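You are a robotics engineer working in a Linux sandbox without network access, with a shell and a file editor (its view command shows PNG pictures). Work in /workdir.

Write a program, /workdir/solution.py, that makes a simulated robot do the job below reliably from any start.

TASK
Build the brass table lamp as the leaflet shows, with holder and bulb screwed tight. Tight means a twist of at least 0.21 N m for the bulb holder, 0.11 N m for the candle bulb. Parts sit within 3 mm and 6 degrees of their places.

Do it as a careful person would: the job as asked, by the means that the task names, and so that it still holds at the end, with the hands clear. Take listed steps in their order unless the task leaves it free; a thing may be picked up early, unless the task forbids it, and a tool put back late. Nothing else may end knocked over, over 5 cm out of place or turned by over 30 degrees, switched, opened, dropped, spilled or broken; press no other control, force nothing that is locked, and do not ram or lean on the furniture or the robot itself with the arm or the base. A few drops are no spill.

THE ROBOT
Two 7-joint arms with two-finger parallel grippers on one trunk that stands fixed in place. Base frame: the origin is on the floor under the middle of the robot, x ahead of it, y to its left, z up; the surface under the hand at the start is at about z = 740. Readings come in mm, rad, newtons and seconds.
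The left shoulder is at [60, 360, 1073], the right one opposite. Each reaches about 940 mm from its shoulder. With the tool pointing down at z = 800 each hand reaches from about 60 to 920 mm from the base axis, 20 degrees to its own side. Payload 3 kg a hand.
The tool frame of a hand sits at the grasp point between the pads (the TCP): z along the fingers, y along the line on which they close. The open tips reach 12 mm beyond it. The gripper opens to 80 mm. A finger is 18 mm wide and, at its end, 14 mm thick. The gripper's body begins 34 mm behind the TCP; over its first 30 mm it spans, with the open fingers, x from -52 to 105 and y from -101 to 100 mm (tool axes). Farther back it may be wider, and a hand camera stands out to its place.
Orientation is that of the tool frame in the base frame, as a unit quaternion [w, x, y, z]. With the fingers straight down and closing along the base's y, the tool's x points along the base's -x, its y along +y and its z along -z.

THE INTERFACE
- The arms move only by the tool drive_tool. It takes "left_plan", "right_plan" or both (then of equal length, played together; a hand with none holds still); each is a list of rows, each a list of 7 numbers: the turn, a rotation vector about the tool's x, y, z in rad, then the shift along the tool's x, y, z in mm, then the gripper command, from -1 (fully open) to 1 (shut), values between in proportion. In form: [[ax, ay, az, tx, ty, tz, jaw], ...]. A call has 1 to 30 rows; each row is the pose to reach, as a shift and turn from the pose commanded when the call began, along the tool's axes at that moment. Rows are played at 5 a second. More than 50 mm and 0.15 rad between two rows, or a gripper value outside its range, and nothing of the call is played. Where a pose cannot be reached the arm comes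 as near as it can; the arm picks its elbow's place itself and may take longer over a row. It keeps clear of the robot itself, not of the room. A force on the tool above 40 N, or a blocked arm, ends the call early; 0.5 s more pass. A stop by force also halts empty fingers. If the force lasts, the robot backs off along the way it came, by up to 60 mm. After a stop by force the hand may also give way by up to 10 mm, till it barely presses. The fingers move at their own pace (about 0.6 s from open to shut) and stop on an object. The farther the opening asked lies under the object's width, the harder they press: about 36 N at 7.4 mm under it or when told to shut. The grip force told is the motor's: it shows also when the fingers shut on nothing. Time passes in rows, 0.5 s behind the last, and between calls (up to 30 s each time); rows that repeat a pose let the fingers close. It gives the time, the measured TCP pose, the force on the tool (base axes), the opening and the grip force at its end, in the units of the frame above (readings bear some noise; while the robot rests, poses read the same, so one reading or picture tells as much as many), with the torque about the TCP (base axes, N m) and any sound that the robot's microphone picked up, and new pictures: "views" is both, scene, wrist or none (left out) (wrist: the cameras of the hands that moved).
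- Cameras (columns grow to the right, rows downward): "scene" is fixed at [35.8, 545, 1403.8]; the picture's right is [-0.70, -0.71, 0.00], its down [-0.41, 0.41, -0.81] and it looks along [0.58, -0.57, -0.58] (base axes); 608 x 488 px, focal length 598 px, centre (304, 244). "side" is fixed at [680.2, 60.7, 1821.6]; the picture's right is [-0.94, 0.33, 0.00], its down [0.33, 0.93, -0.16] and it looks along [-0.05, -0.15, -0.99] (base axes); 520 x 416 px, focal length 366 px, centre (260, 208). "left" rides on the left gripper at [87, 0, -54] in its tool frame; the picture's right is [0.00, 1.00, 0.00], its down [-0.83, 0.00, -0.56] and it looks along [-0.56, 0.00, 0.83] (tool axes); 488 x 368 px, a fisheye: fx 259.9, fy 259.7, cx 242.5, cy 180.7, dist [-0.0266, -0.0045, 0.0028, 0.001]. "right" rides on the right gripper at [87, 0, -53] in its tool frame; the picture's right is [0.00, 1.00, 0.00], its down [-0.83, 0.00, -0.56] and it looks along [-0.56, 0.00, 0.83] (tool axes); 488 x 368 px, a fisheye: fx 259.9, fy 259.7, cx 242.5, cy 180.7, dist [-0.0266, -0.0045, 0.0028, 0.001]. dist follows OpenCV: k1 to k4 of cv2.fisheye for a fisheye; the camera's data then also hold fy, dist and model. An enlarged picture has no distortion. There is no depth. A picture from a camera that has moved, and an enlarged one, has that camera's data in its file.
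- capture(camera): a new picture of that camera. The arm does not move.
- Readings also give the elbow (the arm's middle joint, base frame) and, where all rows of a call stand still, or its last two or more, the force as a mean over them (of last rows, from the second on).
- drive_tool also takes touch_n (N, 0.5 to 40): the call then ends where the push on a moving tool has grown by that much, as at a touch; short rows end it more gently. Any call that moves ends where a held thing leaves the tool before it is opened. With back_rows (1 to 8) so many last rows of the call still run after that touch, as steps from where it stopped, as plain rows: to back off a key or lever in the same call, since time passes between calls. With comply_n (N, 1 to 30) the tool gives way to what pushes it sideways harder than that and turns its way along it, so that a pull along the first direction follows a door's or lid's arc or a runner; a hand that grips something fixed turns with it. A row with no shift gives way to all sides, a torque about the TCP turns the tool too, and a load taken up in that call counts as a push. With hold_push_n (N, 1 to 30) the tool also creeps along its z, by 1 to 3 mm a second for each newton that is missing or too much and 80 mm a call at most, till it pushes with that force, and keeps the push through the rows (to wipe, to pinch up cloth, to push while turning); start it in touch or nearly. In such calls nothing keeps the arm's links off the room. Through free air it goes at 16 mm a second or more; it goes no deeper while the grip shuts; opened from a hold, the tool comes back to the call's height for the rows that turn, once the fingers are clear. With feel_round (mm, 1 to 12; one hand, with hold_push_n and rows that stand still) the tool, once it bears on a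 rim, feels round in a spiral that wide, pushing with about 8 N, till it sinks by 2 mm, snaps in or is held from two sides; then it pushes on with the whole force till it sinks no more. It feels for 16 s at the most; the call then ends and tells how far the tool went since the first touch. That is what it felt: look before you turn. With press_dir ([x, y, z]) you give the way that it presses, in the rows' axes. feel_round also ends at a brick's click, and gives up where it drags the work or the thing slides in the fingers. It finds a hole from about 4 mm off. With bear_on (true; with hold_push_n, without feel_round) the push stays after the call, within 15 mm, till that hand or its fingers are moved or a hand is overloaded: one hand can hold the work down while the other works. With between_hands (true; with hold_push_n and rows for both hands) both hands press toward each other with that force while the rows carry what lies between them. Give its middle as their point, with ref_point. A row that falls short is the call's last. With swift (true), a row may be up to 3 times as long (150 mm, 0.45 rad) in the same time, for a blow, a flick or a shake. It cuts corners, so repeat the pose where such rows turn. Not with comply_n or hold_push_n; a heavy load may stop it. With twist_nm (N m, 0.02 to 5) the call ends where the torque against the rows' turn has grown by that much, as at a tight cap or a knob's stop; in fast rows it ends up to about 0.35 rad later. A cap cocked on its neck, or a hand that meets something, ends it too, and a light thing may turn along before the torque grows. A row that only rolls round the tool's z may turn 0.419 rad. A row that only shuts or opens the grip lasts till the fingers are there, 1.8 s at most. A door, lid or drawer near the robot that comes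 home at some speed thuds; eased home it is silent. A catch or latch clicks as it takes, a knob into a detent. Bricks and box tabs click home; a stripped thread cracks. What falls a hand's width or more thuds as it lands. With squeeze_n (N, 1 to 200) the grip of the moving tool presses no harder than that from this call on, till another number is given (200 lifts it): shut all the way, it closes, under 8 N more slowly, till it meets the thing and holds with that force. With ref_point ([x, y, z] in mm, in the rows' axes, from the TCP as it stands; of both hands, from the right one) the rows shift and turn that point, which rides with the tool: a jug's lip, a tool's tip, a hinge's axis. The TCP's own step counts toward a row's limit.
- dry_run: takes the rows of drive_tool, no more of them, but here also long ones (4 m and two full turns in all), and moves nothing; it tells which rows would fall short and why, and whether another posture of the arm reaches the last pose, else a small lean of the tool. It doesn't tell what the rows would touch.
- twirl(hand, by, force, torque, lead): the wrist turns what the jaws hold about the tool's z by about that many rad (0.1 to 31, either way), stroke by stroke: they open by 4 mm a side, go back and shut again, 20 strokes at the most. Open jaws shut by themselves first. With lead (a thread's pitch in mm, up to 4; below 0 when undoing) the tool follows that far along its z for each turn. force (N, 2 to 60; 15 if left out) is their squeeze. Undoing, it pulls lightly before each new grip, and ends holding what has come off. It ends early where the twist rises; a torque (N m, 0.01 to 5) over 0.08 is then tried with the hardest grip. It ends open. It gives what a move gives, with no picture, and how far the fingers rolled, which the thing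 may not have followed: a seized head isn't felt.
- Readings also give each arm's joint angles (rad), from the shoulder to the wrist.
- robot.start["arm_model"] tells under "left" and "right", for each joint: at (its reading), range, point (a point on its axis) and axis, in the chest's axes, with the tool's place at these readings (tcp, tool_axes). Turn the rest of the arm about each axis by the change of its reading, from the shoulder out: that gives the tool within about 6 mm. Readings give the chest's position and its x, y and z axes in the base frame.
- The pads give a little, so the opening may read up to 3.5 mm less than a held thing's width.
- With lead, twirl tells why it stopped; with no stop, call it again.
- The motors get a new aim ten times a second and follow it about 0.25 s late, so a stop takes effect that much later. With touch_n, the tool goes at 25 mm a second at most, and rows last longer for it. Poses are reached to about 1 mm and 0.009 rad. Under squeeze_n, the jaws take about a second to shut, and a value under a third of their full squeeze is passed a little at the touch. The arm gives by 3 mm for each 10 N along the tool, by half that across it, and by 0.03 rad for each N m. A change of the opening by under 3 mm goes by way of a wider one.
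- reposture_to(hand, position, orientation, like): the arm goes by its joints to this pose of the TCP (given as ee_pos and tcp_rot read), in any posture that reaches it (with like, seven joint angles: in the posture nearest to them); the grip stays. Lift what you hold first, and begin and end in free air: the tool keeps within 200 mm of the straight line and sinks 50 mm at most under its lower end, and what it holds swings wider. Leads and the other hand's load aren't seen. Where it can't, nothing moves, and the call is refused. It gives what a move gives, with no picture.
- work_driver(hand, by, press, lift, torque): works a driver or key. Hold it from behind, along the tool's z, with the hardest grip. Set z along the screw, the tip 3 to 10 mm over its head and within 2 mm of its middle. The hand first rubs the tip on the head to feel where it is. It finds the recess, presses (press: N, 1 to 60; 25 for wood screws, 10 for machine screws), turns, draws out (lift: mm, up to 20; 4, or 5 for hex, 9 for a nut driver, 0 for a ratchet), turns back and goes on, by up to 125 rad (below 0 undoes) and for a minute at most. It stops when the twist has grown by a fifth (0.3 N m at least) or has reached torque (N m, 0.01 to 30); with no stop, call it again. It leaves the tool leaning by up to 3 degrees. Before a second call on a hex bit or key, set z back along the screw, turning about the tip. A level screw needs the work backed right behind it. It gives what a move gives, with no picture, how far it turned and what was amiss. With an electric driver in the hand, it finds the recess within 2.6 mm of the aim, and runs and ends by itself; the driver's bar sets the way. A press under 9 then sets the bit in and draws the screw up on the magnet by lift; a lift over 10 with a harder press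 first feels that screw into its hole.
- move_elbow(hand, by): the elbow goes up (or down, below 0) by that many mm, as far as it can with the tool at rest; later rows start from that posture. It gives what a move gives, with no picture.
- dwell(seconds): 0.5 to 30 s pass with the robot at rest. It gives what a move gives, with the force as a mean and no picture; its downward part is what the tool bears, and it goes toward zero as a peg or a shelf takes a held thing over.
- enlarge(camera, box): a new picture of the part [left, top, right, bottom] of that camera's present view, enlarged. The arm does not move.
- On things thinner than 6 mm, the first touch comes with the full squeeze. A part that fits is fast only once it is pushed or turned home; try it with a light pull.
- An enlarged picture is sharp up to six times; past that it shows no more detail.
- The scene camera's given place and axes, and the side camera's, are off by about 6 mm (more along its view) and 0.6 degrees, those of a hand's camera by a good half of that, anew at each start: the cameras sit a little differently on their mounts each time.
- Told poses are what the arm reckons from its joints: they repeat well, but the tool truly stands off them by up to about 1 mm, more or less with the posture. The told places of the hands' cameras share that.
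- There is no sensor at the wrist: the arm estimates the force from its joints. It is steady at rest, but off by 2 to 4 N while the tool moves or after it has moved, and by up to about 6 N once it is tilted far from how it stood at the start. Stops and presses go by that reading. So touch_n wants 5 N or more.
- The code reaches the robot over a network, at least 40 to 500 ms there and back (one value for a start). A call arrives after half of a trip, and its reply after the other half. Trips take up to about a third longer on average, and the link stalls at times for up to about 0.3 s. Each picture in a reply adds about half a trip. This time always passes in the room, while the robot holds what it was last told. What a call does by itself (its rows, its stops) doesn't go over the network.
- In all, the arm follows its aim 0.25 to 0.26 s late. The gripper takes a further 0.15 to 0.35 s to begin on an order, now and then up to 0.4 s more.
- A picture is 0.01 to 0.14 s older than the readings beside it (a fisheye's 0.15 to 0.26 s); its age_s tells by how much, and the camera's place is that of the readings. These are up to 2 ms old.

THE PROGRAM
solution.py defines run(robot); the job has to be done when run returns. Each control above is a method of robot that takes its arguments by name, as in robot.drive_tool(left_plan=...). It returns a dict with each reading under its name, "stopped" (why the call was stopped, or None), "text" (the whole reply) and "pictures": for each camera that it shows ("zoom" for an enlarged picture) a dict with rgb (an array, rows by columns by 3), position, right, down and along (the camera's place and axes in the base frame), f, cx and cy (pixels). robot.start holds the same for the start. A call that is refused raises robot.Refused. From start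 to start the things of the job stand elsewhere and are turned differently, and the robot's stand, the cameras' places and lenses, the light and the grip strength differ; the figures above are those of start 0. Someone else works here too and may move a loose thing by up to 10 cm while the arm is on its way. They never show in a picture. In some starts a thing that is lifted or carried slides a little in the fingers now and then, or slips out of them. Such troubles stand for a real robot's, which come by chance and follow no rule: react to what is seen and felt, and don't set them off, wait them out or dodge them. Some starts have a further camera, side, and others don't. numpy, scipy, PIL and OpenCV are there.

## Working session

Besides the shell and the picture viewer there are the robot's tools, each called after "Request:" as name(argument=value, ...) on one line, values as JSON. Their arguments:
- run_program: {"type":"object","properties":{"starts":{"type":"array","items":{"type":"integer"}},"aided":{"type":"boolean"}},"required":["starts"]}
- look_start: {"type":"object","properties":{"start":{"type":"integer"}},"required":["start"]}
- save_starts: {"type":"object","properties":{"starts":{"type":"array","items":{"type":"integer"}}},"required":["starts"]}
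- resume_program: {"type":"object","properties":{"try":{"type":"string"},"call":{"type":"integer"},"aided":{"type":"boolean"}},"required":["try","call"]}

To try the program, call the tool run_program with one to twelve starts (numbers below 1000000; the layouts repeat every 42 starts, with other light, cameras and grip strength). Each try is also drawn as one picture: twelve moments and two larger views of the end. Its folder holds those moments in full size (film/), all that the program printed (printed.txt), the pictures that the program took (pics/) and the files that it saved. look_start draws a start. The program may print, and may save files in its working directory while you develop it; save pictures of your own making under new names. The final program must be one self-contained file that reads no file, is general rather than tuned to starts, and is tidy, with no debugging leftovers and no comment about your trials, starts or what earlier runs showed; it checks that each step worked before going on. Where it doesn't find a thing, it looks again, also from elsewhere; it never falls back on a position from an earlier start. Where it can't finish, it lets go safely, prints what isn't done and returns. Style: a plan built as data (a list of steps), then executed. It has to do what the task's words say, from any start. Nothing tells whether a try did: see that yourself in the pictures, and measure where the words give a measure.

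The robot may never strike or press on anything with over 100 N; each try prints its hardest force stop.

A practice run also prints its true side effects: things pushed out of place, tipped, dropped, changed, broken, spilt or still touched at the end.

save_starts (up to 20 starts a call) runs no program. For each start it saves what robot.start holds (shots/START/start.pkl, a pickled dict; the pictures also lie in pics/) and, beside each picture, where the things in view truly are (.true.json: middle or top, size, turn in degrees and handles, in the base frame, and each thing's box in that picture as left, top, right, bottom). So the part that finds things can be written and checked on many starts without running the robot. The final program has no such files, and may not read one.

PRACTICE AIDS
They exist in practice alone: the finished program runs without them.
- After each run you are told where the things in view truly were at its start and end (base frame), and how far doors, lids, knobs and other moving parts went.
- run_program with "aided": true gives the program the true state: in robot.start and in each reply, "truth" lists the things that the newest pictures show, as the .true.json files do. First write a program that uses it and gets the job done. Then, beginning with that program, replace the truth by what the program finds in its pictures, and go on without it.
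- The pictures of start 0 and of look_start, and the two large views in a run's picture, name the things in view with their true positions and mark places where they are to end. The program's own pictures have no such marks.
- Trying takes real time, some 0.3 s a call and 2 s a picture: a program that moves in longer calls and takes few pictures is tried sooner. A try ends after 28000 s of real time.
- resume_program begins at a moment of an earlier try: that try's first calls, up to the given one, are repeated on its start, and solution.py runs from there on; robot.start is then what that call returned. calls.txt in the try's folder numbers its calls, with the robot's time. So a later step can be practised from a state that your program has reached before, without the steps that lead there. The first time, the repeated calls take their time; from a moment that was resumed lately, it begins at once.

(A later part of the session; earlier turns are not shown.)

```bash
cd /workdir; cat dev/src/00_head.py dev/src/10_geom.py dev/src/15_things.py dev/src/20_view.py
```

```text
"""Build the brass table lamp: stack the parts on the foot's rod, screw holder and bulb tight,
and put chimney and shade on.

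The hand cameras find every thing by its colour and by fitting its known shape to the pictures'
edges. Grips and paths are chosen against a model of what stands on the worktop. PLAN, at the end
of the file, lists the steps.

Lengths are in mm and, unless said otherwise, in the robot's base frame.
"""
import heapq
from collections import namedtuple
from contextlib import suppress
from dataclasses import dataclass, replace
from functools import cached_property, lru_cache
from itertools import product

import cv2
import numpy as np
from scipy.optimize import least_squares
from scipy.spatial import ConvexHull, cKDTree
from scipy.spatial.transform import Rotation

X, Y, Z = np.eye(3)

# The worktop
TABLE = 740.0
BOARD = 10.0
WORKTOP = ((230, -800), (1100, 800))    # the bounds within which the table's edges are looked for

# The arm, and the gripper as boxes (x, x, y, y, z, z) in the tool's frame
UPPER_ARM, FOREARM, WRIST_OFFSET, HAND_LENGTH = 326.6, 392.8, 88.0, 207.0
PALM = (-28, 28, -102, 102, -105, -34)
GRIPPER = [(-32, 32, -102, 102, -105, -34), (-52, -28, -20, 20, -80, -44),
           (68, 106, -15, 15, -88, -46), (25, 75, -8, 8, -100, -65)]
REST_POSTURE = (-13, -41, 0, 152, 0, 69, -13)       # joint angles in degrees, with the elbow up
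STAND_OFF = 28.0        # how far from a part the fingers pause to take aim

# Pictures
FAINT_EDGE = 8.0
RECOGNISED = 0.36                                   # least score of a thing where it should be
IDENTIFIED = 0.42                                   # and of a loose part, wherever it is
COARSE = (20, 15, 12, 9, 6, 4, 3, 2, 2)             # reaches of the search for edges, step by step
ROUGH = (4, 3, 2, 1.5, 1)
FINE = (2, 1.5, 1, 0.7, 0.5, 0.4, 0.3, 0.3)
SURVEY = ((470, 380, 20), (470, 130, 20), (640, 130, 10), (640, 380, 10))   # camera x, y and tool pitch

# Mean and spread of log(red / green), log(blue / green) and log(green), against the table's grey
COLOURS = {
    "grey": ((0.00, 0.00, -0.08), (0.020, 0.020, 0.20)),
    "wood": ((0.25, -0.32, 0.00), (0.040, 0.050, 0.18)),
    "brass": ((0.25, -0.85, 0.05), (0.060, 0.200, 0.45)),
    "green": ((-0.45, -0.32, -0.45), (0.180, 0.100, 0.30)),
    "white": ((0.035, -0.05, 0.42), (0.025, 0.030, 0.18)),
    "brown": ((0.27, -0.20, -0.75), (0.070, 0.090, 0.35)),
    "black": ((0.06, -0.06, -1.25), (0.070, 0.090, 0.40)),
    "glass": ((0.06, -0.13, -0.08), (0.035, 0.040, 0.20)),
    "purple": ((0.48, 0.45, -1.00), (0.120, 0.160, 0.25)),
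}


# --------------------------------------------------------------------------- geometry

def unit(v):
    v = np.asarray(v, float)
    return v / np.sqrt((v * v).sum(-1, keepdims=True) + 1e-24)


def turn(rotvec):
    return cv2.Rodrigues(np.asarray(rotvec, float))[0]


def rotvec(matrix):
    return Rotation.from_matrix(matrix).as_rotvec()


def angle(a, b):
    """Angle between two directions in degrees."""
    return float(np.degrees(np.arccos(np.clip(unit(a) @ unit(b), -1, 1))))


def heading(degrees):
    return np.array([np.cos(np.radians(degrees)), np.sin(np.radians(degrees)), 0.0])


def tilted(degrees, yaw):
    """The direction that leans so far from straight up, toward a yaw."""
    return np.sin(np.radians(degrees)) * heading(yaw) + np.cos(np.radians(degrees)) * Z


def swing(a, b):
    """The smallest rotation that takes direction a to direction b."""
    axis = np.cross(a, b)
    if np.linalg.norm(axis) < 1e-9:
        axis = np.cross(a, X if abs(a[0]) < 0.9 else Y)
    return turn(unit(axis) * np.radians(angle(a, b)))


def box_distance(points, boxes):
    """Distance from each point to the nearest of some boxes."""
    boxes = np.asarray(boxes)
    outside = np.maximum(np.maximum(boxes[:, ::2] - points[:, None], points[:, None] - boxes[:, 1::2]), 0)
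    return np.sqrt((outside ** 2).sum(-1).min(-1))


def box_depth(boxes, pose):
    """How far some boxes that are given in a frame reach below its origin."""
    boxes = np.asarray(boxes)
    return -np.minimum(boxes[:, ::2] * pose.R[2], boxes[:, 1::2] * pose.R[2]).sum(1).min()


def finger_boxes(gap):
    boxes = []
    for x, inner, outer, back, front in ((9.5, 0, 14, -7, 12), (11, 3, 22, -20, -7), (12, 9, 27, -34, -20)):
        boxes += [(-x, x, gap / 2 + inner, gap / 2 + outer, back, front),
                  (-x, x, -gap / 2 - outer, -gap / 2 - inner, back, front)]
    return boxes


@dataclass(frozen=True, eq=False)
class Pose:
    """A frame: its origin and its axes (columns) in some other frame."""
    p: np.ndarray
    R: np.ndarray

    @staticmethod
    def along(point, axis):
        """The frame at a point with its z along an axis and its y level."""
        z = unit(axis)
        y = unit(np.cross(Z, z)) if np.hypot(*z[:2]) > 1e-9 else Y
        return Pose(np.asarray(point, float), np.column_stack([np.cross(y, z), y, z]))

    @property
    def axis(self):
        return self.R[:, 2]

    def __mul__(self, other):
        return Pose(self.p + self.R @ other.p, self.R @ other.R)

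    def inverse(self):
        return Pose(-self.R.T @ self.p, self.R.T)

    def outward(self, points):
        return np.asarray(points) @ self.R.T + self.p

    def inward(self, points):
        return (np.asarray(points) - self.p) @ self.R

    def shifted(self, by):
        return Pose(self.p + by, self.R)

    def rolled(self, degrees):
        """Turned about its own z."""
        return Pose(self.p, self.R @ turn(Z * np.radians(degrees)))


class Solid:
    """A solid of revolution about z, given by its closed (r, z) profile, outside to the right."""

    def __init__(self, profile):
        self.profile = np.array(profile, float)
        self.run = np.roll(self.profile, -1, 0) - self.profile
        self.normal = unit(self.run[:, ::-1] * [1, -1])
        self.radius, self.height = self.profile.max(0)
        self.middle = Z * self.height / 2
        corners = np.vstack([self.profile, [[0, 0], [0, self.height]]])
        self.hull = corners[ConvexHull(corners).vertices]
        self.reversible = all((r, self.height - z) in profile for r, z in profile)

    def rings(self, profile, spacing):
        out = []
        for r, z in profile:
            a = np.linspace(0, 2 * np.pi, int(2 * np.pi * r / spacing) + 1, endpoint=False)
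            out.append(np.c_[r * np.cos(a), r * np.sin(a), np.full(len(a), z)])
        return np.vstack(out)

    @cached_property
    def corners(self):
        return self.rings(self.hull, self.radius / 4)

    def surface(self, spacing):
        """Points that cover the surface."""
        line = [p + d * t for p, d in zip(self.profile, self.run)
                for t in np.linspace(0, 1, int(np.linalg.norm(d) / spacing) + 1, endpoint=False)]
        return self.rings(line, min(spacing, self.radius / 4))

    @cached_property
    def skin(self):
        return self.surface(6)

    def flipped(self, pose):
        """The same place, end for end."""
        return Pose.along(pose.outward(2 * self.middle), -pose.axis)

    def depth(self, axis):
        """How far the solid reaches below its origin when its axis points this way."""
        r, z = self.profile.T
        return float(np.max(r * np.hypot(*axis[:2]) - z * axis[2]))

    def resting(self, axis, place, floor):
        """The pose with this axis, the middle over a place and the lowest point on a floor."""
        origin = np.asarray(place) - axis * self.height / 2
        return Pose.along([*origin[:2], floor + self.depth(axis)], axis)

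    @cached_property
    def tipping_tilt(self):
        """The tilt, in degrees, from which it no longer falls back onto its base."""
        return angle(self.hull[self.hull[:, 1] == 0, 0].max() * X + self.middle, Z)

    @cached_property
    def lying_tilts(self):
        """The tilts, in degrees, at which it can lie on its side, the most level first."""
        sides = np.roll(self.hull, -1, 0) - self.hull
        tilts = [angle(dz * X + dr * Z, Z) for corner, (dr, dz) in zip(self.hull, sides)
                 if dz > 12 and 0 < (self.middle[::2] - corner) @ (dr, dz) < dr * dr + dz * dz]
        return sorted(tilts, key=lambda tilt: abs(tilt - 90))

    def stances(self, place):
        """The ways in which it may stand or lie at a place, on the table or on a board."""
        axes = [Z, -Z] + [tilted(tilt, yaw) for tilt in self.lying_tilts for yaw in range(0, 360, 15)]
        return [self.resting(axis, place, TABLE + BOARD / 2) for axis in axes]

    def edges(self, eye):
        """Points and tangents of the contours and creases that are seen from the eye."""
        rho, bearing = np.hypot(*eye[:2]), np.arctan2(eye[1], eye[0])
        spacing = np.clip(self.radius / 8, 1.5, 5)
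        points, tangents, outs = [], [], []
        for i, (r, z) in enumerate(self.profile):
            before, after = self.normal[i - 1], self.normal[i]
            if r > 1 and (before @ after < 0.999):
                a = np.linspace(0, 2 * np.pi, max(int(2 * np.pi * r / spacing), 20), endpoint=False)
                toward = np.c_[rho * np.cos(a - bearing) - r, np.full(len(a), eye[2] - z)]
                fronts = (toward @ before > 0).astype(int) + (toward @ after > 0)
                sharp = before @ after < 0.9
                a = a[(fronts == 1) | (sharp & (fronts == 2))]
                radial = np.c_[np.cos(a), np.sin(a), 0 * a]
                points.append(radial * r + Z * z)
                tangents.append(np.cross(Z, radial))
                out = unit(before + after)
                outs.append(radial * out[0] + Z * out[1])
            dr, dz = self.run[i]
            grazing = after[0] * r + after[1] * (z - eye[2])
            if r + dr / 2 > 1 and abs(grazing) < abs(after[0]) * rho:
                count = int(np.hypot(dr, dz) / spacing + 0.5)
                t = ((np.arange(count) + 0.5) / max(count, 1))[:, None]
                for side in (-1, 1):
                    a = bearing + side * np.arccos(grazing / (after[0] * rho))
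                    radial = np.array([np.cos(a), np.sin(a), 0])
                    points.append(radial * (r + dr * t) + Z * (z + dz * t))
                    tangents.append(np.tile(unit(radial * dr + Z * dz), (count, 1)))
                    outs.append(np.tile(radial * after[0] + Z * after[1], (count, 1)))
        points, tangents, outs = map(np.vstack, (points, tangents, outs))
        seen = ~self.hides(points + 0.15 * outs, eye)
        return points[seen], tangents[seen]

    def hides(self, points, eye):
        """Whether the surface lies between each point and the eye."""
        ray = eye - points
        nr, nz = self.normal.T
        level = (self.normal * self.profile).sum(1) - np.outer(points[:, 2], nz)
        slope = np.outer(ray[:, 2], nz)
        a = np.outer((ray[:, :2] ** 2).sum(1), nr ** 2) - slope ** 2
        b = np.outer((ray[:, :2] * points[:, :2]).sum(1), nr ** 2) + level * slope
        c = np.outer((points[:, :2] ** 2).sum(1), nr ** 2) - level ** 2
        square = np.where(np.abs(nr) < 1e-9, 0, b * b - a * c)
        hit = np.zeros(len(points), bool)
        for side in (-1, 1):
            t = (-b + side * np.sqrt(np.maximum(square, 0))) / np.where(np.abs(a) < 1e-12, 1e-12, a)
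            at = points[:, None] + t[..., None] * ray[:, None]
            offset = np.stack([np.hypot(at[..., 0], at[..., 1]), at[..., 2]], -1) - self.profile
            along = (offset * self.run).sum(-1) / (self.run ** 2).sum(-1)
            on = np.abs((offset * self.normal).sum(-1)) < 0.01
            hit |= ((square >= 0) & (t > 0) & (t < 1) & on & (along >= 0) & (along <= 1)).any(1)
        return hit


class Upright(Solid):
    """A solid that always stands on the table."""

    def stances(self, place):
        return [self.resting(Z, place, TABLE)]


class Sheet:
    """A thing that is known by one flat four-sided face, with pegs (x, y, radius, top) on it."""

    def __init__(self, corners, pegs=()):
        self.corners = np.array(corners, float)
        self.pegs = pegs
        self.middle = self.corners.mean(0)
        self.radius = np.linalg.norm(self.corners - self.middle, axis=1).max()
        self.height = self.corners[:, 2].max()

    @cached_property
    def skin(self):
        a, b, _, d = self.corners
        u, v = (np.linspace(0, 1, int(np.linalg.norm(end - a) / 6) + 1) for end in (b, d))
        face = (a + u[:, None, None] * (b - a) + v[None, :, None] * (d - a)).reshape(-1, 3)
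        pegs = [heading(around) * r + [x, y, z] for x, y, r, top in self.pegs
                for around in range(0, 360, 30) for z in (top, top - 6)]
        return np.vstack([face, *pegs])

    def stances(self, place):
        turns = [turn(Z * np.radians(yaw)) for yaw in range(-42, 43, 6)]
        return [Pose(np.r_[(place - R @ self.middle)[:2], TABLE], R) for R in turns]

    def edges(self, eye):
        run = np.roll(self.corners, -1, 0) - self.corners
        t = np.linspace(0.03, 0.97, 30)[:, None, None]
        return (self.corners + t * run).reshape(-1, 3), np.tile(unit(run), (30, 1))


# --------------------------------------------------------------------------- the things

@dataclass(frozen=True, eq=False)
class Thing:
    name: str
    colour: str
    shape: object
    holds: tuple = ()       # heights and widths at which it can be gripped, the best first
    squeeze: float = 35.0


def ring(*outside):
    """A solid with the bore for the rod, which is chamfered at its lower end."""
    return Solid([(5.3, 0), *outside, (4.5, outside[-1][1]), (4.5, 0.8)])


def board(x, y, *pegs):
    return Sheet([(-x, -y, BOARD), (x, -y, BOARD), (x, y, BOARD), (-x, y, BOARD)], pegs)


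ROD_RADIUS, ROD_TOP = 3.75, 161.0

FOOT = Thing("foot", "brass", Upright([
    (0, 1.5), (61, 1.5), (61, 9.65), (51.85, 12.2), (49.25, 17.05), (29.85, 20.9), (28.05, 24),
    (ROD_RADIUS, 24), (ROD_RADIUS, ROD_TOP - 2), (3, ROD_TOP), (0, ROD_TOP)]))
COLLAR = Thing("collar", "brass", ring((24, 0), (23.5, 9.5), (13.9, 14.8), (13, 22)), ((5.5, 48), (7, 48)), 60)
COLUMN = Thing("column", "green", ring((14.85, 0), (12.9, 56)), ((46, 27), (36, 27.5), (24, 28.5), (12, 29)))
BEAD = Thing("bead", "white", ring((11, 0), (17.9, 6.5), (17.9, 19.5), (11, 26)), ((13, 36), (10, 36), (16, 36)))
SLEEVE = Thing("sleeve", "brown", ring((11, 0), (11, 20)), ((12, 22), (8, 22), (16, 22), (4, 22)))
CUP = Thing("cup", "brass", ring((28.7, 0), (29, 15), (27.7, 15), (26.4, 4)), ((9, 58), (5, 57.6)))
HOLDER = Thing("bulb holder", "black", Solid([
    (4.8, 0), (13.8, 0), (14.75, 1.1), (15.05, 38), (14.1, 40), (8.6, 40), (7.3, 38.7), (7, 24),
    (0, 24), (0, 12), (4.3, 12), (4.3, 0.6)]), ((30, 30), (22, 30), (10, 29.5)))
BULB = Thing("bulb", "white", Solid([
    (0, 0), (4.6, 0), (6.8, 3.8), (6.8, 15.8), (10.5, 16), (16.4, 29), (16.4, 46.2), (5, 68.2),
    (3.8, 70), (0, 70)]), ((38, 33), (33, 33), (43, 33)), squeeze=20.0)
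CHIMNEY = Thing("chimney", "glass", Solid([(22, 0), (25, 0), (25, 112), (22, 112)]),
                ((98, 50), (80, 50), (56, 50), (32, 50), (14, 50)), squeeze=20.0)
SHADE = Thing("shade", "purple", Solid([
    (0, 0), (65.9, 0), (64.5, 3.8), (31.9, 72.7), (12, 72.7), (8, 77), (8.1, 92.3), (6.7, 94), (0, 94)]),
    ((86, 16), (89, 16), (91, 16)))
LEAFLET = Thing("leaflet", "white", Sheet([(0, -210, 0), (193, -210, 265), (193, 210, 265), (0, 210, 0)]))
PARTS_BOARD = Thing("parts board", "wood", board(
    123.5, 107, (-87, -67.5, 14, 28), (-87, -1, 4, 22), (-83.5, 66, 4, 22)))
PEG_BOARD = Thing("peg board", "wood", board(79, 84, *[(x, y, 4, 22) for x in (-45, 40) for y in (-40, 50)]))

PARTS = (SHADE, CHIMNEY, COLUMN, BULB, BEAD, CUP, COLLAR, HOLDER, SLEEVE)   # the plainest to see first
RINGS = (COLLAR, COLUMN, BEAD, SLEEVE, CUP)
BOARDS = (PARTS_BOARD, PEG_BOARD)


# --------------------------------------------------------------------------- pictures

@dataclass
class Camera:
    mount: Pose                 # its place in the tool's frame
    grey: np.ndarray = None     # the colour in which it shows the table


class View:
    """One picture of a hand camera, with the tool's pose when it was taken."""

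    def __init__(self, picture, source, tool, gap):
        self.rgb = picture["rgb"]
        self.source, self.tool, self.gap = source, tool, gap
        self.focal = np.array([picture["f"], picture.get("fy", picture["f"])])
        self.centre = np.array([picture["cx"], picture["cy"]])
        self.dist = picture.get("dist")
        self.levels = [self.rgb.astype(np.float32)]

    @property
    def camera(self):
        return self.tool * self.source.mount

    def project(self, points):
        q = self.camera.inward(points)
        if self.dist is None:
            return q[..., :2] / np.maximum(q[..., 2:], 1) * self.focal + self.centre
        r = np.maximum(np.linalg.norm(q[..., :2], axis=-1, keepdims=True), 1e-9)
        theta = np.arctan2(r, q[..., 2:])
        bent = theta * (1 + sum(k * theta ** (2 * i + 2) for i, k in enumerate(self.dist)))
        return q[..., :2] / r * bent * self.focal + self.centre

    def rays(self, pixels):
        """Directions, in the base frame, in which these pixels look."""
        q = (pixels - self.centre) / self.focal
        if self.dist is None:
            return unit(np.concatenate([q, np.ones_like(q[..., :1])], -1)) @ self.camera.R.T
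        theta = bent = np.maximum(np.linalg.norm(q, axis=-1, keepdims=True), 1e-9)
        for _ in range(4):
            theta = bent / (1 + sum(k * theta ** (2 * i + 2) for i, k in enumerate(self.dist)))
        return np.concatenate([q / bent * np.sin(theta), np.cos(theta)], -1) @ self.camera.R.T

    def scale(self, point):
        """Pixels per millimetre at a point."""
        offset = point - self.camera.p
        across = unit(np.cross(offset, self.camera.R[:, 1]))
        return float(np.linalg.norm(self.project(point + across) - self.project(point)))

    @cached_property
    def depth(self):
        """For each pixel, how far away the hand itself is (infinite where it does not show)."""
        rows, columns = np.indices(self.rgb.shape[:2])
        pixels = np.stack([columns, rows], -1)[::2, ::2] + 1.0
        rays = self.rays(pixels) @ self.tool.R + 1e-9
        depth = np.full(rays.shape[:2], np.inf, np.float32)
        for box in finger_boxes(self.gap) + [PALM]:
            low, high = ((np.array(box[end::2]) - self.source.mount.p) / rays for end in (0, 1))
            enter, leave = np.minimum(low, high).max(-1), np.maximum(low, high).min(-1)
            depth = np.where((enter < leave) & (enter > 0), np.minimum(depth, enter), depth)
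        if self.dist is not None:
            depth[np.linalg.norm(pixels - self.centre, axis=-1) > 255] = 0
        return cv2.erode(depth[rows // 2, columns // 2], np.ones((5, 5)))

    def sees(self, points, pixels):
        """Whether points fall inside the picture, clear of the hand."""
        height, width = self.rgb.shape[:2]
        inside = ((pixels > 2) & (pixels < [width - 3, height - 3])).all(-1)
        u, v = np.clip(pixels, 0, [width - 1, height - 1]).astype(int).T
        return inside & (self.depth[v, u] > np.linalg.norm(points - self.camera.p, axis=-1) + 8)

    def sample(self, pixels, step):
        """Colours at these places, from a copy of the picture that suits steps of this length."""
        level = int(np.clip(np.round(np.log2(max(step, 1))), 0, 4))
        while len(self.levels) <= level:
            self.levels.append(cv2.pyrDown(self.levels[-1]))
        at = ((pixels - 0.5) / 2 ** level).astype(np.float32)
        return cv2.remap(self.levels[level], at, None, cv2.INTER_LINEAR, borderMode=cv2.BORDER_REPLICATE)

    @cached_property
    def colours(self):
        """For each colour, how likely each pixel is to show it."""
        smooth = cv2.GaussianBlur(self.levels[0], (0, 0), 1.5 if self.dist is None else 0.8)
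        red, green, blue = np.moveaxis(np.log((smooth + 4) / (self.source.grey + 4)), -1, 0)
        tint = np.stack([red - green, blue - green, green], -1)
        odds = {name: (1 + (((tint - mean) / spread) ** 2).sum(-1) / 5) ** -4 / np.prod(spread)
                for name, (mean, spread) in COLOURS.items()}
        total = sum(odds.values())
        odds["black"] += 0.7 * odds["brown"]        # glossy black mirrors the wood under it
        return {name: (odd / total).astype(np.float32) for name, odd in odds.items()}

    def shows(self, colour, points):
        """Per point: evidence for the colour (-1 to 1), and whether the point is in sight (0 to 1)."""
        at = (self.project(points) - 0.5).astype(np.float32)
        clear = np.isinf(self.depth).astype(np.float32)
        return [cv2.remap(layer, at, None, cv2.INTER_LINEAR)
                for layer in (clear * (2 * self.colours[colour] - 1), clear)]


@dataclass
class Match:
    """Model edge points against the edges of one picture."""
    points: np.ndarray      # base frame
    pulls: np.ndarray       # base-frame directions, square to the edge and to the line of sight
    misses: np.ndarray      # mm from each point to its edge, along its pull
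    weights: np.ndarray     # 0 to 1: how clear that edge is


def match_edges(view, shape, pose, reach, screens=()):
    """Look for an edge within about `reach` mm of each edge point of a shape at a pose."""
    eye = view.camera.p
    points, tangents = shape.edges(pose.inward(eye))
    points, tangents = pose.outward(points), tangents @ pose.R.T
    seen = view.sees(points, view.project(points))
    for solid, place in screens:
        seen &= ~solid.hides(place.inward(points), place.inward(eye))
    if seen.sum() < 5:
        return Match(np.zeros((0, 3)), np.zeros((0, 3)), np.zeros(0), np.zeros(0))
    points, tangents = points[seen], tangents[seen]
    pixels = view.project(points)
    pulls = unit(np.cross(tangents, points - eye))
    along = unit(view.project(points + 0.1 * tangents) - pixels)
    across = along[:, ::-1] * [1, -1]
    gain = ((view.project(points + 0.1 * pulls) - pixels) * across).sum(1) * 10
    step = max(reach * np.median(np.abs(gain)) / 3, 0.7)
    steps = np.arange(-9, 10) * step
    line = pixels[:, None] + steps[None, :, None] * across[:, None]
    strips = np.stack([view.sample(line + k * max(step, 1.5) * along[:, None], step) for k in (-1, 0, 1)])
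    light = np.sqrt((strips.mean((0, 2, 3)) + 20) / 120)[:, None]
    normal = np.linalg.norm(strips[:, :, 2:].mean(0) - strips[:, :, :-2].mean(0), axis=-1)
    skew = np.linalg.norm(strips[2] - strips[0], axis=-1)[:, 1:-1]
    edge = np.maximum(normal - 0.6 * skew, 0) / light
    edge = np.maximum(edge - np.percentile(edge, 35, axis=1, keepdims=True), 0)
    steps = steps[1:-1]
    near = edge * np.exp(-0.5 * (steps / (3 * step)) ** 2)
    index = np.arange(len(steps))
    peak = near.argmax(1)
    bump = edge ** 2 * np.exp(-0.5 * ((index - peak[:, None]) / 1.5) ** 2) + 1e-9
    misses = (bump * steps).sum(1) / bump.sum(1) / gain
    strength = near.max(1) ** 2
    return Match(points, pulls, misses, strength / (strength + FAINT_EDGE ** 2))


@dataclass
class Fit:
    pose: Pose
    score: float            # the share of the shape's edges that the pictures bear out


def fit_pose(views, shape, pose, reaches, slack, screens=()):
    """Move a shape onto its edges in the pictures, in steps that reach less and less far.

    `slack` is a function of the pose. It gives rows and values of further linear conditions on
    the step (shift of the middle in mm, turn about it in rad). Since the arm's readings are a
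    little off, each view may see the shape shifted somewhat.
    """
    shifts = np.zeros((len(views), 3))
    size = 6 + shifts.size
    damping = np.r_[[0.05] * 3, [0.05 * shape.radius] * 3, [1.5] * shifts.size]
    for reach in reaches:
        middle = pose.outward(shape.middle)
        rows, values = slack(pose)
        rows = [np.diag(damping), np.pad(rows, ((0, 0), (0, shifts.size)))]
        values = [-damping * np.r_[np.zeros(6), shifts.ravel()], values]
        hits = []
        for i, view in enumerate(views):
            match = match_edges(view, shape, pose.shifted(shifts[i]), reach, screens)
            block = np.zeros((len(match.points), size))
            block[:, :3] = block[:, 6 + 3 * i:9 + 3 * i] = match.pulls
            block[:, 3:6] = np.cross(match.points - middle, match.pulls)
            weight = np.sqrt(match.weights / (1 + (match.misses / (0.6 * reach)) ** 2))
            rows.append(block * weight[:, None])
            values.append(match.misses * weight)
            hits.extend(match.weights * np.exp(-(match.misses / reach) ** 2))
        step = np.linalg.lstsq(np.vstack(rows), np.concatenate(values), rcond=None)[0]
        R = turn(step[3:6]) @ pose.R
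        pose = Pose(middle + step[:3] - R @ shape.middle, R)
        shifts += step[6:].reshape(-1, 3)
    return Fit(pose, sum(hits) / (len(hits) + 5))


def free(pose):
    return np.zeros((0, 6)), np.zeros(0)


def standing(height, firmness=30.0):
    """Conditions for a thing that stands level with its origin at a height."""
    def slack(pose):
        rows = np.diag([0, 0, firmness, 3000, 3000, 0])
        return rows, rows @ np.r_[0, 0, height - pose.p[2], np.cross(pose.axis, Z)]
    return slack


def fit_mount(views, poses):
    """The camera's true place on the hand, from where each view sees the same upright thing."""
    told = views[0].source.mount
    seen = [view.camera.inverse() * pose for view, pose in zip(views, poses)]

    def mount(x):
        return Pose(told.p + x[:3], turn(x[3:6]) @ told.R)

    def misfit(x):
        placed = [view.tool * mount(x) * pose for view, pose in zip(views, seen)]
        return np.concatenate([0.13 * x[:3], 65 * x[3:6]]
                              + [np.r_[pose.p - [*x[6:], TABLE], 130 * pose.axis[:2]] for pose in placed])

    return mount(least_squares(misfit, np.r_[np.zeros(6), poses[0].p[:2]], loss="soft_l1").x)
```

```bash
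cd /workdir; cat dev/src/30_find.py dev/src/40_arms.py
```

```text
# --------------------------------------------------------------------------- finding things

def level_grid(xs, ys, z):
    return np.stack(np.meshgrid(xs, ys, [z], indexing="ij"), -1)[:, :, 0]


def table_grey(views):
    """The colour of the bare table: that of the paler half of the worktop's middle."""
    points = level_grid(np.arange(250, 800, 10.0), np.arange(-500, 500, 10.0), TABLE).reshape(-1, 3)
    colours = np.vstack([view.sample(view.project(points)[None], 1)[0][view.sees(points, view.project(points))]
                         for view in views])
    saturation = np.ptp(colours, axis=1) / (colours.max(1) + 1)
    return np.median(colours[saturation < np.median(saturation) + 0.03], axis=0)


def worktop_grid(z):
    return level_grid(*(np.arange(low, high, 4.0) for low, high in zip(*WORKTOP)), z)


def table_bounds(views):
    """The table's corners of least and of greatest x and y, from the edges that run along it."""
    grid = worktop_grid(TABLE)
    xs, ys = grid[:, 0, 0], grid[0, :, 1]
    steps, sight = 0.0, 1.0
    for view in views:
        seen = cv2.erode(view.shows("grey", grid)[1], np.ones((5, 5))) > 0.99
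        tone = np.log(view.sample(view.project(grid), 1) + 4)
        steps += seen * np.linalg.norm([cv2.Sobel(tone, -1, 0, 1), cv2.Sobel(tone, -1, 1, 0)], axis=-1)
        sight += seen
    ahead, across = steps / sight
    near = xs[(xs < 360) & (np.median(ahead[:, np.abs(ys) < 450], axis=1) > 0.5)]
    sides = ys[(np.abs(ys) > 500) & (np.median(across[(xs > 400) & (xs < 900)], axis=0) > 0.8)]
    return (np.array([near.max(initial=xs[0]), sides[sides < 0].max(initial=ys[0])]),
            np.array([xs[-1], sides[sides > 0].min(initial=ys[-1])]))


def within(bounds, points, margin):
    return ((points[..., :2] > bounds[0] + margin) & (points[..., :2] < bounds[1] - margin)).all(-1)


def colour_spots(views, thing, allowed, count):
    """Allowed places where a patch of the thing's colour and rough size shows."""
    size = thing.shape.radius / 4.0
    grid = worktop_grid(TABLE + min(thing.shape.middle[2], 35))
    evidence, sight = np.sum([view.shows(thing.colour, grid) for view in views], axis=0)
    share = allowed(grid) * (evidence + sight) / (2 * sight + 0.5)
    patch = cv2.GaussianBlur(share, (0, 0), 0.4 * size) - 0.7 * cv2.GaussianBlur(share, (0, 0), 1.2 * size)
    patch *= allowed(grid)
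    spots = []
    while len(spots) < count and patch.max() > 0.05:
        spots.append(grid[np.unravel_index(patch.argmax(), patch.shape)])
        patch[np.linalg.norm(grid - spots[-1], axis=-1) < thing.shape.radius + 10] = 0
    return spots


def match_outline(views, thing, poses, span):
    """Slide each pose by up to `span` mm to where the thing's outline holds its colour best.

    The fits come best first; a score of 1 means that colour throughout and none of it around.
    """
    shape = thing.shape
    step = float(np.clip(shape.radius / 14, 1.4, 6))
    slide, half = int(span / step), int((1.3 * shape.radius + 0.7 * shape.height) / step) + 4
    centre = np.mean([pose.outward(shape.middle) for pose in poses], axis=0)
    ticks = np.arange(-slide - half, slide + half + 1) * step
    grid = level_grid(centre[0] + ticks, centre[1] + ticks, centre[2])
    layers = [(view.camera.p, *view.shows(thing.colour, grid)) for view in views]
    fits = []
    for pose in poses:
        corners = pose.outward(shape.corners)
        scores, weight = np.zeros((2 * slide + 1,) * 2), 0.1
        for eye, evidence, sight in layers:
            cast = eye + (corners - eye) * (centre[2] - eye[2]) / np.minimum(corners[:, 2:] - eye[2], -20)
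            outline = cv2.convexHull(((cast - centre)[:, 1::-1] / step + half).astype(np.float32))
            inside = np.zeros((2 * half + 1,) * 2, np.float32)
            cv2.fillConvexPoly(inside, np.round(outline * 16).astype(np.int32), 1, shift=4)
            around = cv2.dilate(inside, cv2.getStructuringElement(cv2.MORPH_ELLIPSE, (7, 7))) - inside
            kernel = inside / (inside.sum() + 1) - around / (around.sum() + 1)
            seen = (np.abs(kernel) * sight[slide:len(ticks) - slide, slide:len(ticks) - slide]).sum()
            if seen > 0.4:
                scores += cv2.matchTemplate(evidence, kernel, cv2.TM_CCORR)
                weight += seen
        best = np.unravel_index(scores.argmax(), scores.shape)
        fits.append(Fit(pose.shifted(np.r_[(np.array(best) - slide) * step, 0]), scores.max() / weight))
    return sorted(fits, key=lambda fit: -fit.score)


def sightings(views, thing, allowed):
    """Likely poses of a thing anywhere on the worktop, best first."""
    fits = []
    for spot in colour_spots(views, thing, allowed, 6):
        fit = match_outline(views, thing, thing.shape.stances(spot)[::2], 15 + 0.6 * thing.shape.radius)[0]
        again = thing.shape.stances(fit.pose.outward(thing.shape.middle))
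        fits.append(match_outline(views, thing, again, 6 + 0.15 * thing.shape.radius)[0])
    return sorted(fits, key=lambda fit: -fit.score)


def fit_sheet(views, shape, sighted):
    """The best fit of a flat thing to its edges, from starts all round some sighted poses."""
    shifts = 0.25 * shape.radius * np.array(list(product((0, -1, 1), (0, -1, 1), [0])))
    starts = sighted + [start for pose in sighted for shift in shifts
                        for start in shape.stances(pose.outward(shape.middle) + shift)[5:10:2]]
    best = Fit(sighted[0], 0)
    for start in starts:
        if best.score < 0.6:
            best = max(best, fit_pose(views, shape, start, COARSE, standing(TABLE)), key=lambda fit: fit.score)
    return best


def supported(shape):
    """Conditions for a part whose lowest point is about at the height of table and boards."""
    def slack(pose):
        lowest = pose.p[2] - shape.depth(pose.axis)
        return np.array([[0, 0, 0.1, 0, 0, 0]]), np.array([0.1 * (TABLE + BOARD / 2 - lowest)])
    return slack


def polish(views, shape, pose, slack, screens=()):
    """The best fit near a pose. Jolts shake it loose from edges that merely run near the right ones."""
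    best = fit_pose(views, shape, pose, FINE, slack, screens)
    sight = pose.p - views[0].camera.p
    size = np.clip(shape.radius / 20, 0.7, 2)
    for jolt in np.random.default_rng(0).normal(size=(12, 7)):
        R = turn(0.04 * jolt[:3]) @ best.pose.R
        middle = best.pose.outward(shape.middle) + size * jolt[3:6] + 0.02 * jolt[6] * sight
        fit = fit_pose(views, shape, Pose(middle - R @ shape.middle, R), FINE, slack, screens)
        best = max(best, fit, key=lambda fit: fit.score)
    return best


def identify(views, thing, place, screens=()):
    """The pose of a part that close views show near a place, however it stands or lies."""
    shape, slack = thing.shape, supported(thing.shape)

    def judged(fit):
        return Fit(fit.pose, np.sqrt(fit.score * max(match_outline(views, thing, [fit.pose], 0)[0].score, 0)))

    leaning = [shape.resting(tilted(14, yaw), place, TABLE) for yaw in range(0, 360, 60)]
    ranked = match_outline(views, thing, shape.stances(place) + leaning, 25)
    poses = [fit.pose for fit in ranked if fit.score > ranked[0].score - 0.25 or abs(fit.pose.axis[2]) > 0.999]
    fits = [judged(fit_pose(views, shape, pose.shifted(floor * Z), ROUGH + FINE[3:6], slack, screens))
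            for pose in poses for floor in (-BOARD / 2, BOARD / 2)]
    pose = max(fits, key=lambda fit: fit.score).pose
    fits = [polish(views, shape, either, slack, screens) for either in (pose, shape.flipped(pose))]
    fit = judged(max(fits, key=lambda fit: fit.score))
    axis = -fit.pose.axis if shape.reversible and fit.pose.axis[2] < -0.5 else fit.pose.axis
    axis = Z if angle(axis, Z) < 3 else axis
    return Fit(Pose.along(fit.pose.outward(shape.middle) - axis * shape.middle[2], axis), fit.score)


def keeping(known):
    """Conditions for a part that has the height and the axis of a known pose."""
    def slack(pose):
        rows = np.diag([0, 0, 2, 300, 300, 300])
        return rows, rows @ np.r_[0, 0, known.p[2] - pose.p[2], np.cross(pose.axis, known.axis)]
    return slack


def fit_held(views, shape, expected, tool):
    """The pose of a part between the pads, which may have slid and swung from where it is expected."""
    across = tool.R[:, 1]

    def slack(pose):
        shift = expected.outward(shape.middle) - pose.outward(shape.middle)
        swung = np.cross(pose.axis, expected.axis)
        rows = np.diag([0.3] * 3 + [15] * 3)
        return rows, rows @ np.r_[shift, swung]

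    starts = [Pose(tool.p + turn(across * swung) @ (expected.p - tool.p) - slid * Z, turn(across * swung) @ expected.R)
              for swung in (0, -0.15, 0.15) for slid in (0, 5)]
    fits = [fit_pose(views, shape, pose, ROUGH + FINE, slack) for pose in starts]
    return max(fits, key=lambda fit: fit.score)


def fit_mounted(views, shape, seat, screens):
    """The pose of a part that should sit at a place on the lamp, but may have stuck higher up."""
    fit = fit_pose(views, shape, seat, ROUGH + FINE, free, screens)
    if fit.score > RECOGNISED + 0.1:
        return fit
    lifts = np.arange(0, max(TABLE + ROD_TOP - seat.p[2], 0) + 20, 6)
    fits = [fit_pose(views, shape, seat.shifted(lift * Z), (6,) + ROUGH + FINE, free, screens) for lift in lifts]
    return max(fit, *fits, key=lambda fit: fit.score)


# --------------------------------------------------------------------------- the arms

class Trouble(Exception):
    """Something went otherwise than planned."""


class Link:
    """The robot, with its newest readings."""

    def __init__(self, robot):
        self.robot = robot
        self.readings = dict(robot.start)

    def call(self, control, **arguments):
        try:
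            reply = getattr(self.robot, control)(**arguments)
        except self.robot.Refused as refusal:
            raise Trouble(f"{control} was refused: {refusal}") from refusal
        self.readings.update(reply)
        return reply


def pointing(yaw, direction=-Z):
    """Axes of a tool that points in a direction, with its camera looking toward a yaw."""
    return swing(-Z, direction) @ turn(Z * np.radians(yaw)) @ np.diag([-1.0, 1.0, -1.0])


@dataclass(frozen=True, eq=False)
class Grip:
    part: Thing
    held: Pose              # the part's pose in the tool's frame
    width: float            # the part's width between the pads
    opening: float          # how far the fingers open to take it and to let it go
    cost: float

    @property
    def axial(self):
        """Whether the part's axis is that of the tool, so that the wrist can screw it."""
        return angle(self.held.axis, -Z) < 3.5 and np.linalg.norm(self.held.inward(np.zeros(3))[:2]) < 1.5


class Hand:
    """One arm with its gripper and its camera."""

    def __init__(self, link, name, side):
        self.link, self.name, self.side = link, name, side
        start = link.readings
        self.shoulder = np.add(start["chest position"], start["arm_model"][name]["point"][0])
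        self.lens = start["pictures"][name]
        axes = Rotation.from_matrix(np.column_stack([self.lens[key] for key in ("right", "down", "along")]))
        self.camera = Camera(self.pose.inverse() * Pose(np.array(self.lens["position"]), axes.as_matrix()))
        self.rest = Pose(np.array([380.0, 440 * side, 1100]), pointing(0))
        self.jaw = -1.0
        self.grip = None

    def reading(self, key):
        return np.array(self.link.readings[f"{self.name}_{key}"], float)

    @property
    def pose(self):
        return Pose(self.reading("ee_pos"), Rotation.from_quat(np.roll(self.reading("tcp_rot"), -1)).as_matrix())

    @property
    def gap(self):
        return float(self.reading("finger_gap"))

    # What the arm can do

    def easy_yaw(self, point):
        """The yaw at which the last joint is in the middle of its range, with the tool at a point."""
        x, y, _ = point - self.shoulder
        return np.degrees(np.arctan2(y, x)) - 45 * self.side

    def yaw(self, pose):
        """The tool's yaw, counted the way round that the last joint allows."""
        x, y, _ = swing(pose.axis, -Z) @ -pose.R[:, 0]
        easy = self.easy_yaw(pose.p)
        return easy + (np.degrees(np.arctan2(y, x)) - easy + 180) % 360 - 180

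    def limb(self, pose):
        """Rough places of the last joint, the wrist and the elbow, with the tool at a pose."""
        last = pose.p - HAND_LENGTH * pose.axis
        hinge = unit(np.cross(Z, last - self.shoulder))
        slope = np.cross(hinge, Z) - 0.4 * Z
        wrist = last - WRIST_OFFSET * unit(slope - (slope @ pose.axis) * pose.axis)
        span = np.linalg.norm(wrist - self.shoulder)
        toward = (wrist - self.shoulder) / span
        along = min((UPPER_ARM ** 2 - FOREARM ** 2 + span ** 2) / (2 * span), UPPER_ARM)
        elbow = self.shoulder + along * toward + np.sqrt(max(UPPER_ARM ** 2 - along ** 2, 0)) * unit(np.cross(toward, hinge))
        return last, wrist, elbow

    def balls(self, pose):
        """Centres and radii of balls that cover the arm behind the gripper, however its wrist swings.

        The forearm joins the wrist by a plate on the side toward the robot's middle.
        """
        last, wrist, elbow = self.limb(pose)
        inward = self.side * unit(np.cross(pose.axis, last - wrist))
        balls = [(pose.p - 125 * pose.axis, 58), (pose.p - 165 * pose.axis, 70), (last, 58)]
        balls += [(last + turn(swung * pose.axis) @ (wrist + aside * inward - last), radius)
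                  for swung in (-0.8, 0, 0.8) for aside, radius in ((0, 58), (78, 66))]
        balls += [(wrist + t * (elbow - wrist) + aside * inward, 70)
                  for t, aside in ((0.2, 0), (0.25, 60), (0.45, 25), (0.65, 0))]
        return tuple(map(np.array, zip(*balls)))

    def span(self, pose):
        return np.linalg.norm(self.limb(pose)[1] - self.shoulder)

    def strain(self, pose):
        """How awkward a pose is for the arm; infinite if it is out of reach."""
        _, wrist, elbow = self.limb(pose)
        span = np.linalg.norm(wrist - self.shoulder)
        twist = abs(self.yaw(pose) - self.easy_yaw(pose.p))
        lean = angle(pose.axis, -Z)
        hinge = unit(np.cross(Z, wrist - self.shoulder))
        bend = pose.axis @ np.cross(hinge, unit(wrist - elbow))
        straight = bend < 0 or (lean > 40 and np.hypot(bend, pose.axis @ hinge) < 0.45)
        if not 215 < span < UPPER_ARM + FOREARM - 6 or twist > 140 or straight:
            return np.inf
        folding = np.exp((span - 700) / 15) + np.exp((240 - span) / 15)
        return (twist / 120) ** 4 + folding + lean / 20 * max(0.6 - bend, 0)

    def drawn_in(self, pose, span):
        """A pose moved on its level toward the shoulder, till the arm spans no more than so much."""
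        x, y, z = self.limb(pose)[1] - self.shoulder
        excess = np.hypot(x, y) - np.sqrt(max(span ** 2 - z ** 2, 0))
        return pose.shifted(-max(excess, 0) * unit([x, y, 0]))

    def way(self, start, end, step=40.0):
        """Poses that lead from one pose to another, at most a step apart."""
        yaws, axes = (self.yaw(start), self.yaw(end)), (start.axis, end.axis)
        turning = 1.15 * (abs(yaws[1] - yaws[0]) + angle(*axes))
        count = int(max(np.linalg.norm(end.p - start.p), 5 * turning) / step) + 1
        lean = rotvec(swing(*axes))
        return [Pose(start.p + t * (end.p - start.p), pointing(np.interp(t, (0, 1), yaws), turn(t * lean) @ axes[0]))
                for t in np.arange(1, count + 1) / count]

    def plan(self, poses):
        """The rows that lead through these poses, as the argument of a call."""
        back = self.pose.inverse()
        steps = [back * pose for pose in poses]
        return {f"{self.name}_plan": [np.r_[rotvec(step.R), step.p, self.jaw].tolist() for step in steps]}

    def can_pass(self, stations):
        """Whether the robot itself finds these poses in reach, one after the other."""
        stations = [self.pose, *stations]
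        poses = [pose for leg in zip(stations, stations[1:]) for pose in self.way(*leg, step=350)]
        return "every row is in reach" in self.link.call("dry_run", **self.plan(poses[:30]))["text"]

    # Moving

    def command(self, control, **arguments):
        """Make a call that moves the arm. If the held part is lost in it, the fingers open at once."""
        reply, grip = self.link.call(control, **arguments), self.grip
        if grip and (self.gap < 0.5 * grip.width or "left the tool" in reply["text"]):
            self.open(grip.opening)
            raise Trouble(f"the {grip.part.name} has slipped from the fingers")
        if "leant on" in reply["text"]:
            raise Trouble(f"the {self.name} arm has touched something")
        return reply

    def drive(self, poses, **options):
        """One call that leads through a few poses and lets the arm settle at the last."""
        return self.command("drive_tool", **self.plan(poses + poses[-1:] * 2), views="none", **options)

    def is_at(self, pose):
        miss = pose.inverse() * self.pose
        return np.linalg.norm(miss.p) < 5 and np.linalg.norm(rotvec(miss.R)) < 0.05

    def follow(self, poses, **options):
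        """Drive through any number of poses. Tell whether the arm has come through."""
        batches = (poses[i:i + 20] for i in range(0, len(poses), 20))
        return all(not self.drive(batch, **options)["stopped"] and self.is_at(batch[-1]) for batch in batches)

    def travel(self, poses):
        if not self.follow(poses):
            raise Trouble(f"the {self.name} arm did not get through")

    def unwind(self):
        """Go to rest by the joints, which takes out the twists that they gather on long ways."""
        orientation = np.roll(Rotation.from_matrix(self.rest.R).as_quat(), 1)
        self.command("reposture_to", hand=self.name, position=self.rest.p.tolist(),
                     orientation=orientation.tolist(), like=np.radians(REST_POSTURE).tolist())

    def move(self, goal, step=25.0):
        self.travel(self.way(self.pose, goal, step))

    def settle(self, goal):
        """Move to a pose close by, as exactly as the arm can."""
        for _ in range(5):
            self.move(goal, 10)
            if np.linalg.norm((self.pose.p - goal.p)[:2]) < 0.45:
                break

    def sink(self, goal, leeway):
        """Go down to a pose slowly, stopping at a touch. Tell whether the tool has come near enough.

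        Forces are read with errors, so a touch counts only if it comes again at the same place.
        """
        direction, short = unit(goal.p - self.pose.p), np.inf
        for _ in range(6):
            self.follow(self.way(self.pose, goal, 5), touch_n=6)
            before, short = short, (goal.p - self.pose.p) @ direction
            if short < leeway or before - short < 1:
                break
        return short < leeway

    def feel_in(self):
        """Feel round for the hole or the pin that the held part has missed by a little."""
        self.drive([self.pose], hold_push_n=7, feel_round=4, press_dir=(-Z @ self.pose.R).tolist())

    # Gripping

    def holding_at(self, target):
        """The tool pose, turned as little as possible, in which the held part is at a target."""
        R = swing(self.pose.R @ self.grip.held.axis, target.axis) @ self.pose.R
        return Pose(target.p - R @ self.grip.held.p, R)

    def open(self, gap):
        self.grip, self.jaw = None, float(np.clip(1 - gap / 40, -1, 1))
        self.link.call("drive_tool", **self.plan([self.pose]), views="none")

    def shut(self, grip, force):
        """Close the fingers on a part; they open again unless they find it as wide as it should be."""
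        self.jaw = 1.0
        reply = self.link.call("drive_tool", **self.plan([self.pose] * 2), views="none", squeeze_n=force)
        if reply["stopped"] or not -5 < self.gap - grip.width < 3:
            self.open(grip.opening)
            raise Trouble(f"the fingers do not close properly on the {grip.part.name}")
        self.grip = grip

    # Screwing

    def twirl(self, by, lead, torque):
        """Spin a part along its thread, ending with the fingers open. Tell whether it has come home."""
        reply = self.link.call("twirl", hand=self.name, by=by, force=15, lead=lead, torque=torque)
        self.grip, self.jaw = None, 1 - self.gap / 40
        return "rose to the torque" in reply["text"]

    def nudge(self, degrees):
        """Turn the tool a little about its axis and read the twist against that."""
        self.drive([self.pose.rolled(degrees)])
        return self.reading("torque")[2]

    def tighten(self, grip, degrees, enough):
        """Turn a part on in small steps, bearing down on it. Give the greatest twist that it has borne.

        The arm reads twists with an offset and with much noise: the offset is taken with the
        fingers open, and three readings in a row count as one.
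        """
        self.move(Pose(self.pose.p, pointing(self.easy_yaw(self.pose.p) + 25, self.pose.axis)), 40)
        idle = np.mean([self.nudge(degrees) for _ in range(6)][2:])
        self.shut(grip, 200)
        self.move(self.pose.shifted(-2.5 * Z))
        twists, borne = [], 0.0
        while len(twists) < 12 and (borne < enough or len(twists) < 6):
            twists.append(self.nudge(degrees) - idle)
            borne = max(borne, sum(twists[-3:]) / 3)
        self.open(grip.opening)
        self.move(self.pose.shifted(2.5 * Z))
        return borne

    # Looking

    def view(self, picture):
        return View(picture, self.camera, self.pose, self.gap)

    def wide_view(self):
        return self.view(self.link.call("capture", camera=self.name)["pictures"][self.name])

    def close_view(self, points, margin):
        """An enlarged picture of these points, with a margin of some millimetres round them."""
        lens = self.view(self.lens)
        pixels = lens.project(points)
        half = max(np.ptp(pixels, axis=0).max() / 2 + margin * lens.scale(points.mean(0)), 40)
        size = np.array(lens.rgb.shape[1::-1])
        half = min(half, size.min() / 2)
        centre = np.clip((pixels.min(0) + pixels.max(0)) / 2, half, size - half)
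        box = np.r_[centre - half, centre + half].astype(int).tolist()
        return self.view(self.link.call("enlarge", camera=self.name, box=box)["pictures"]["zoom"])
```

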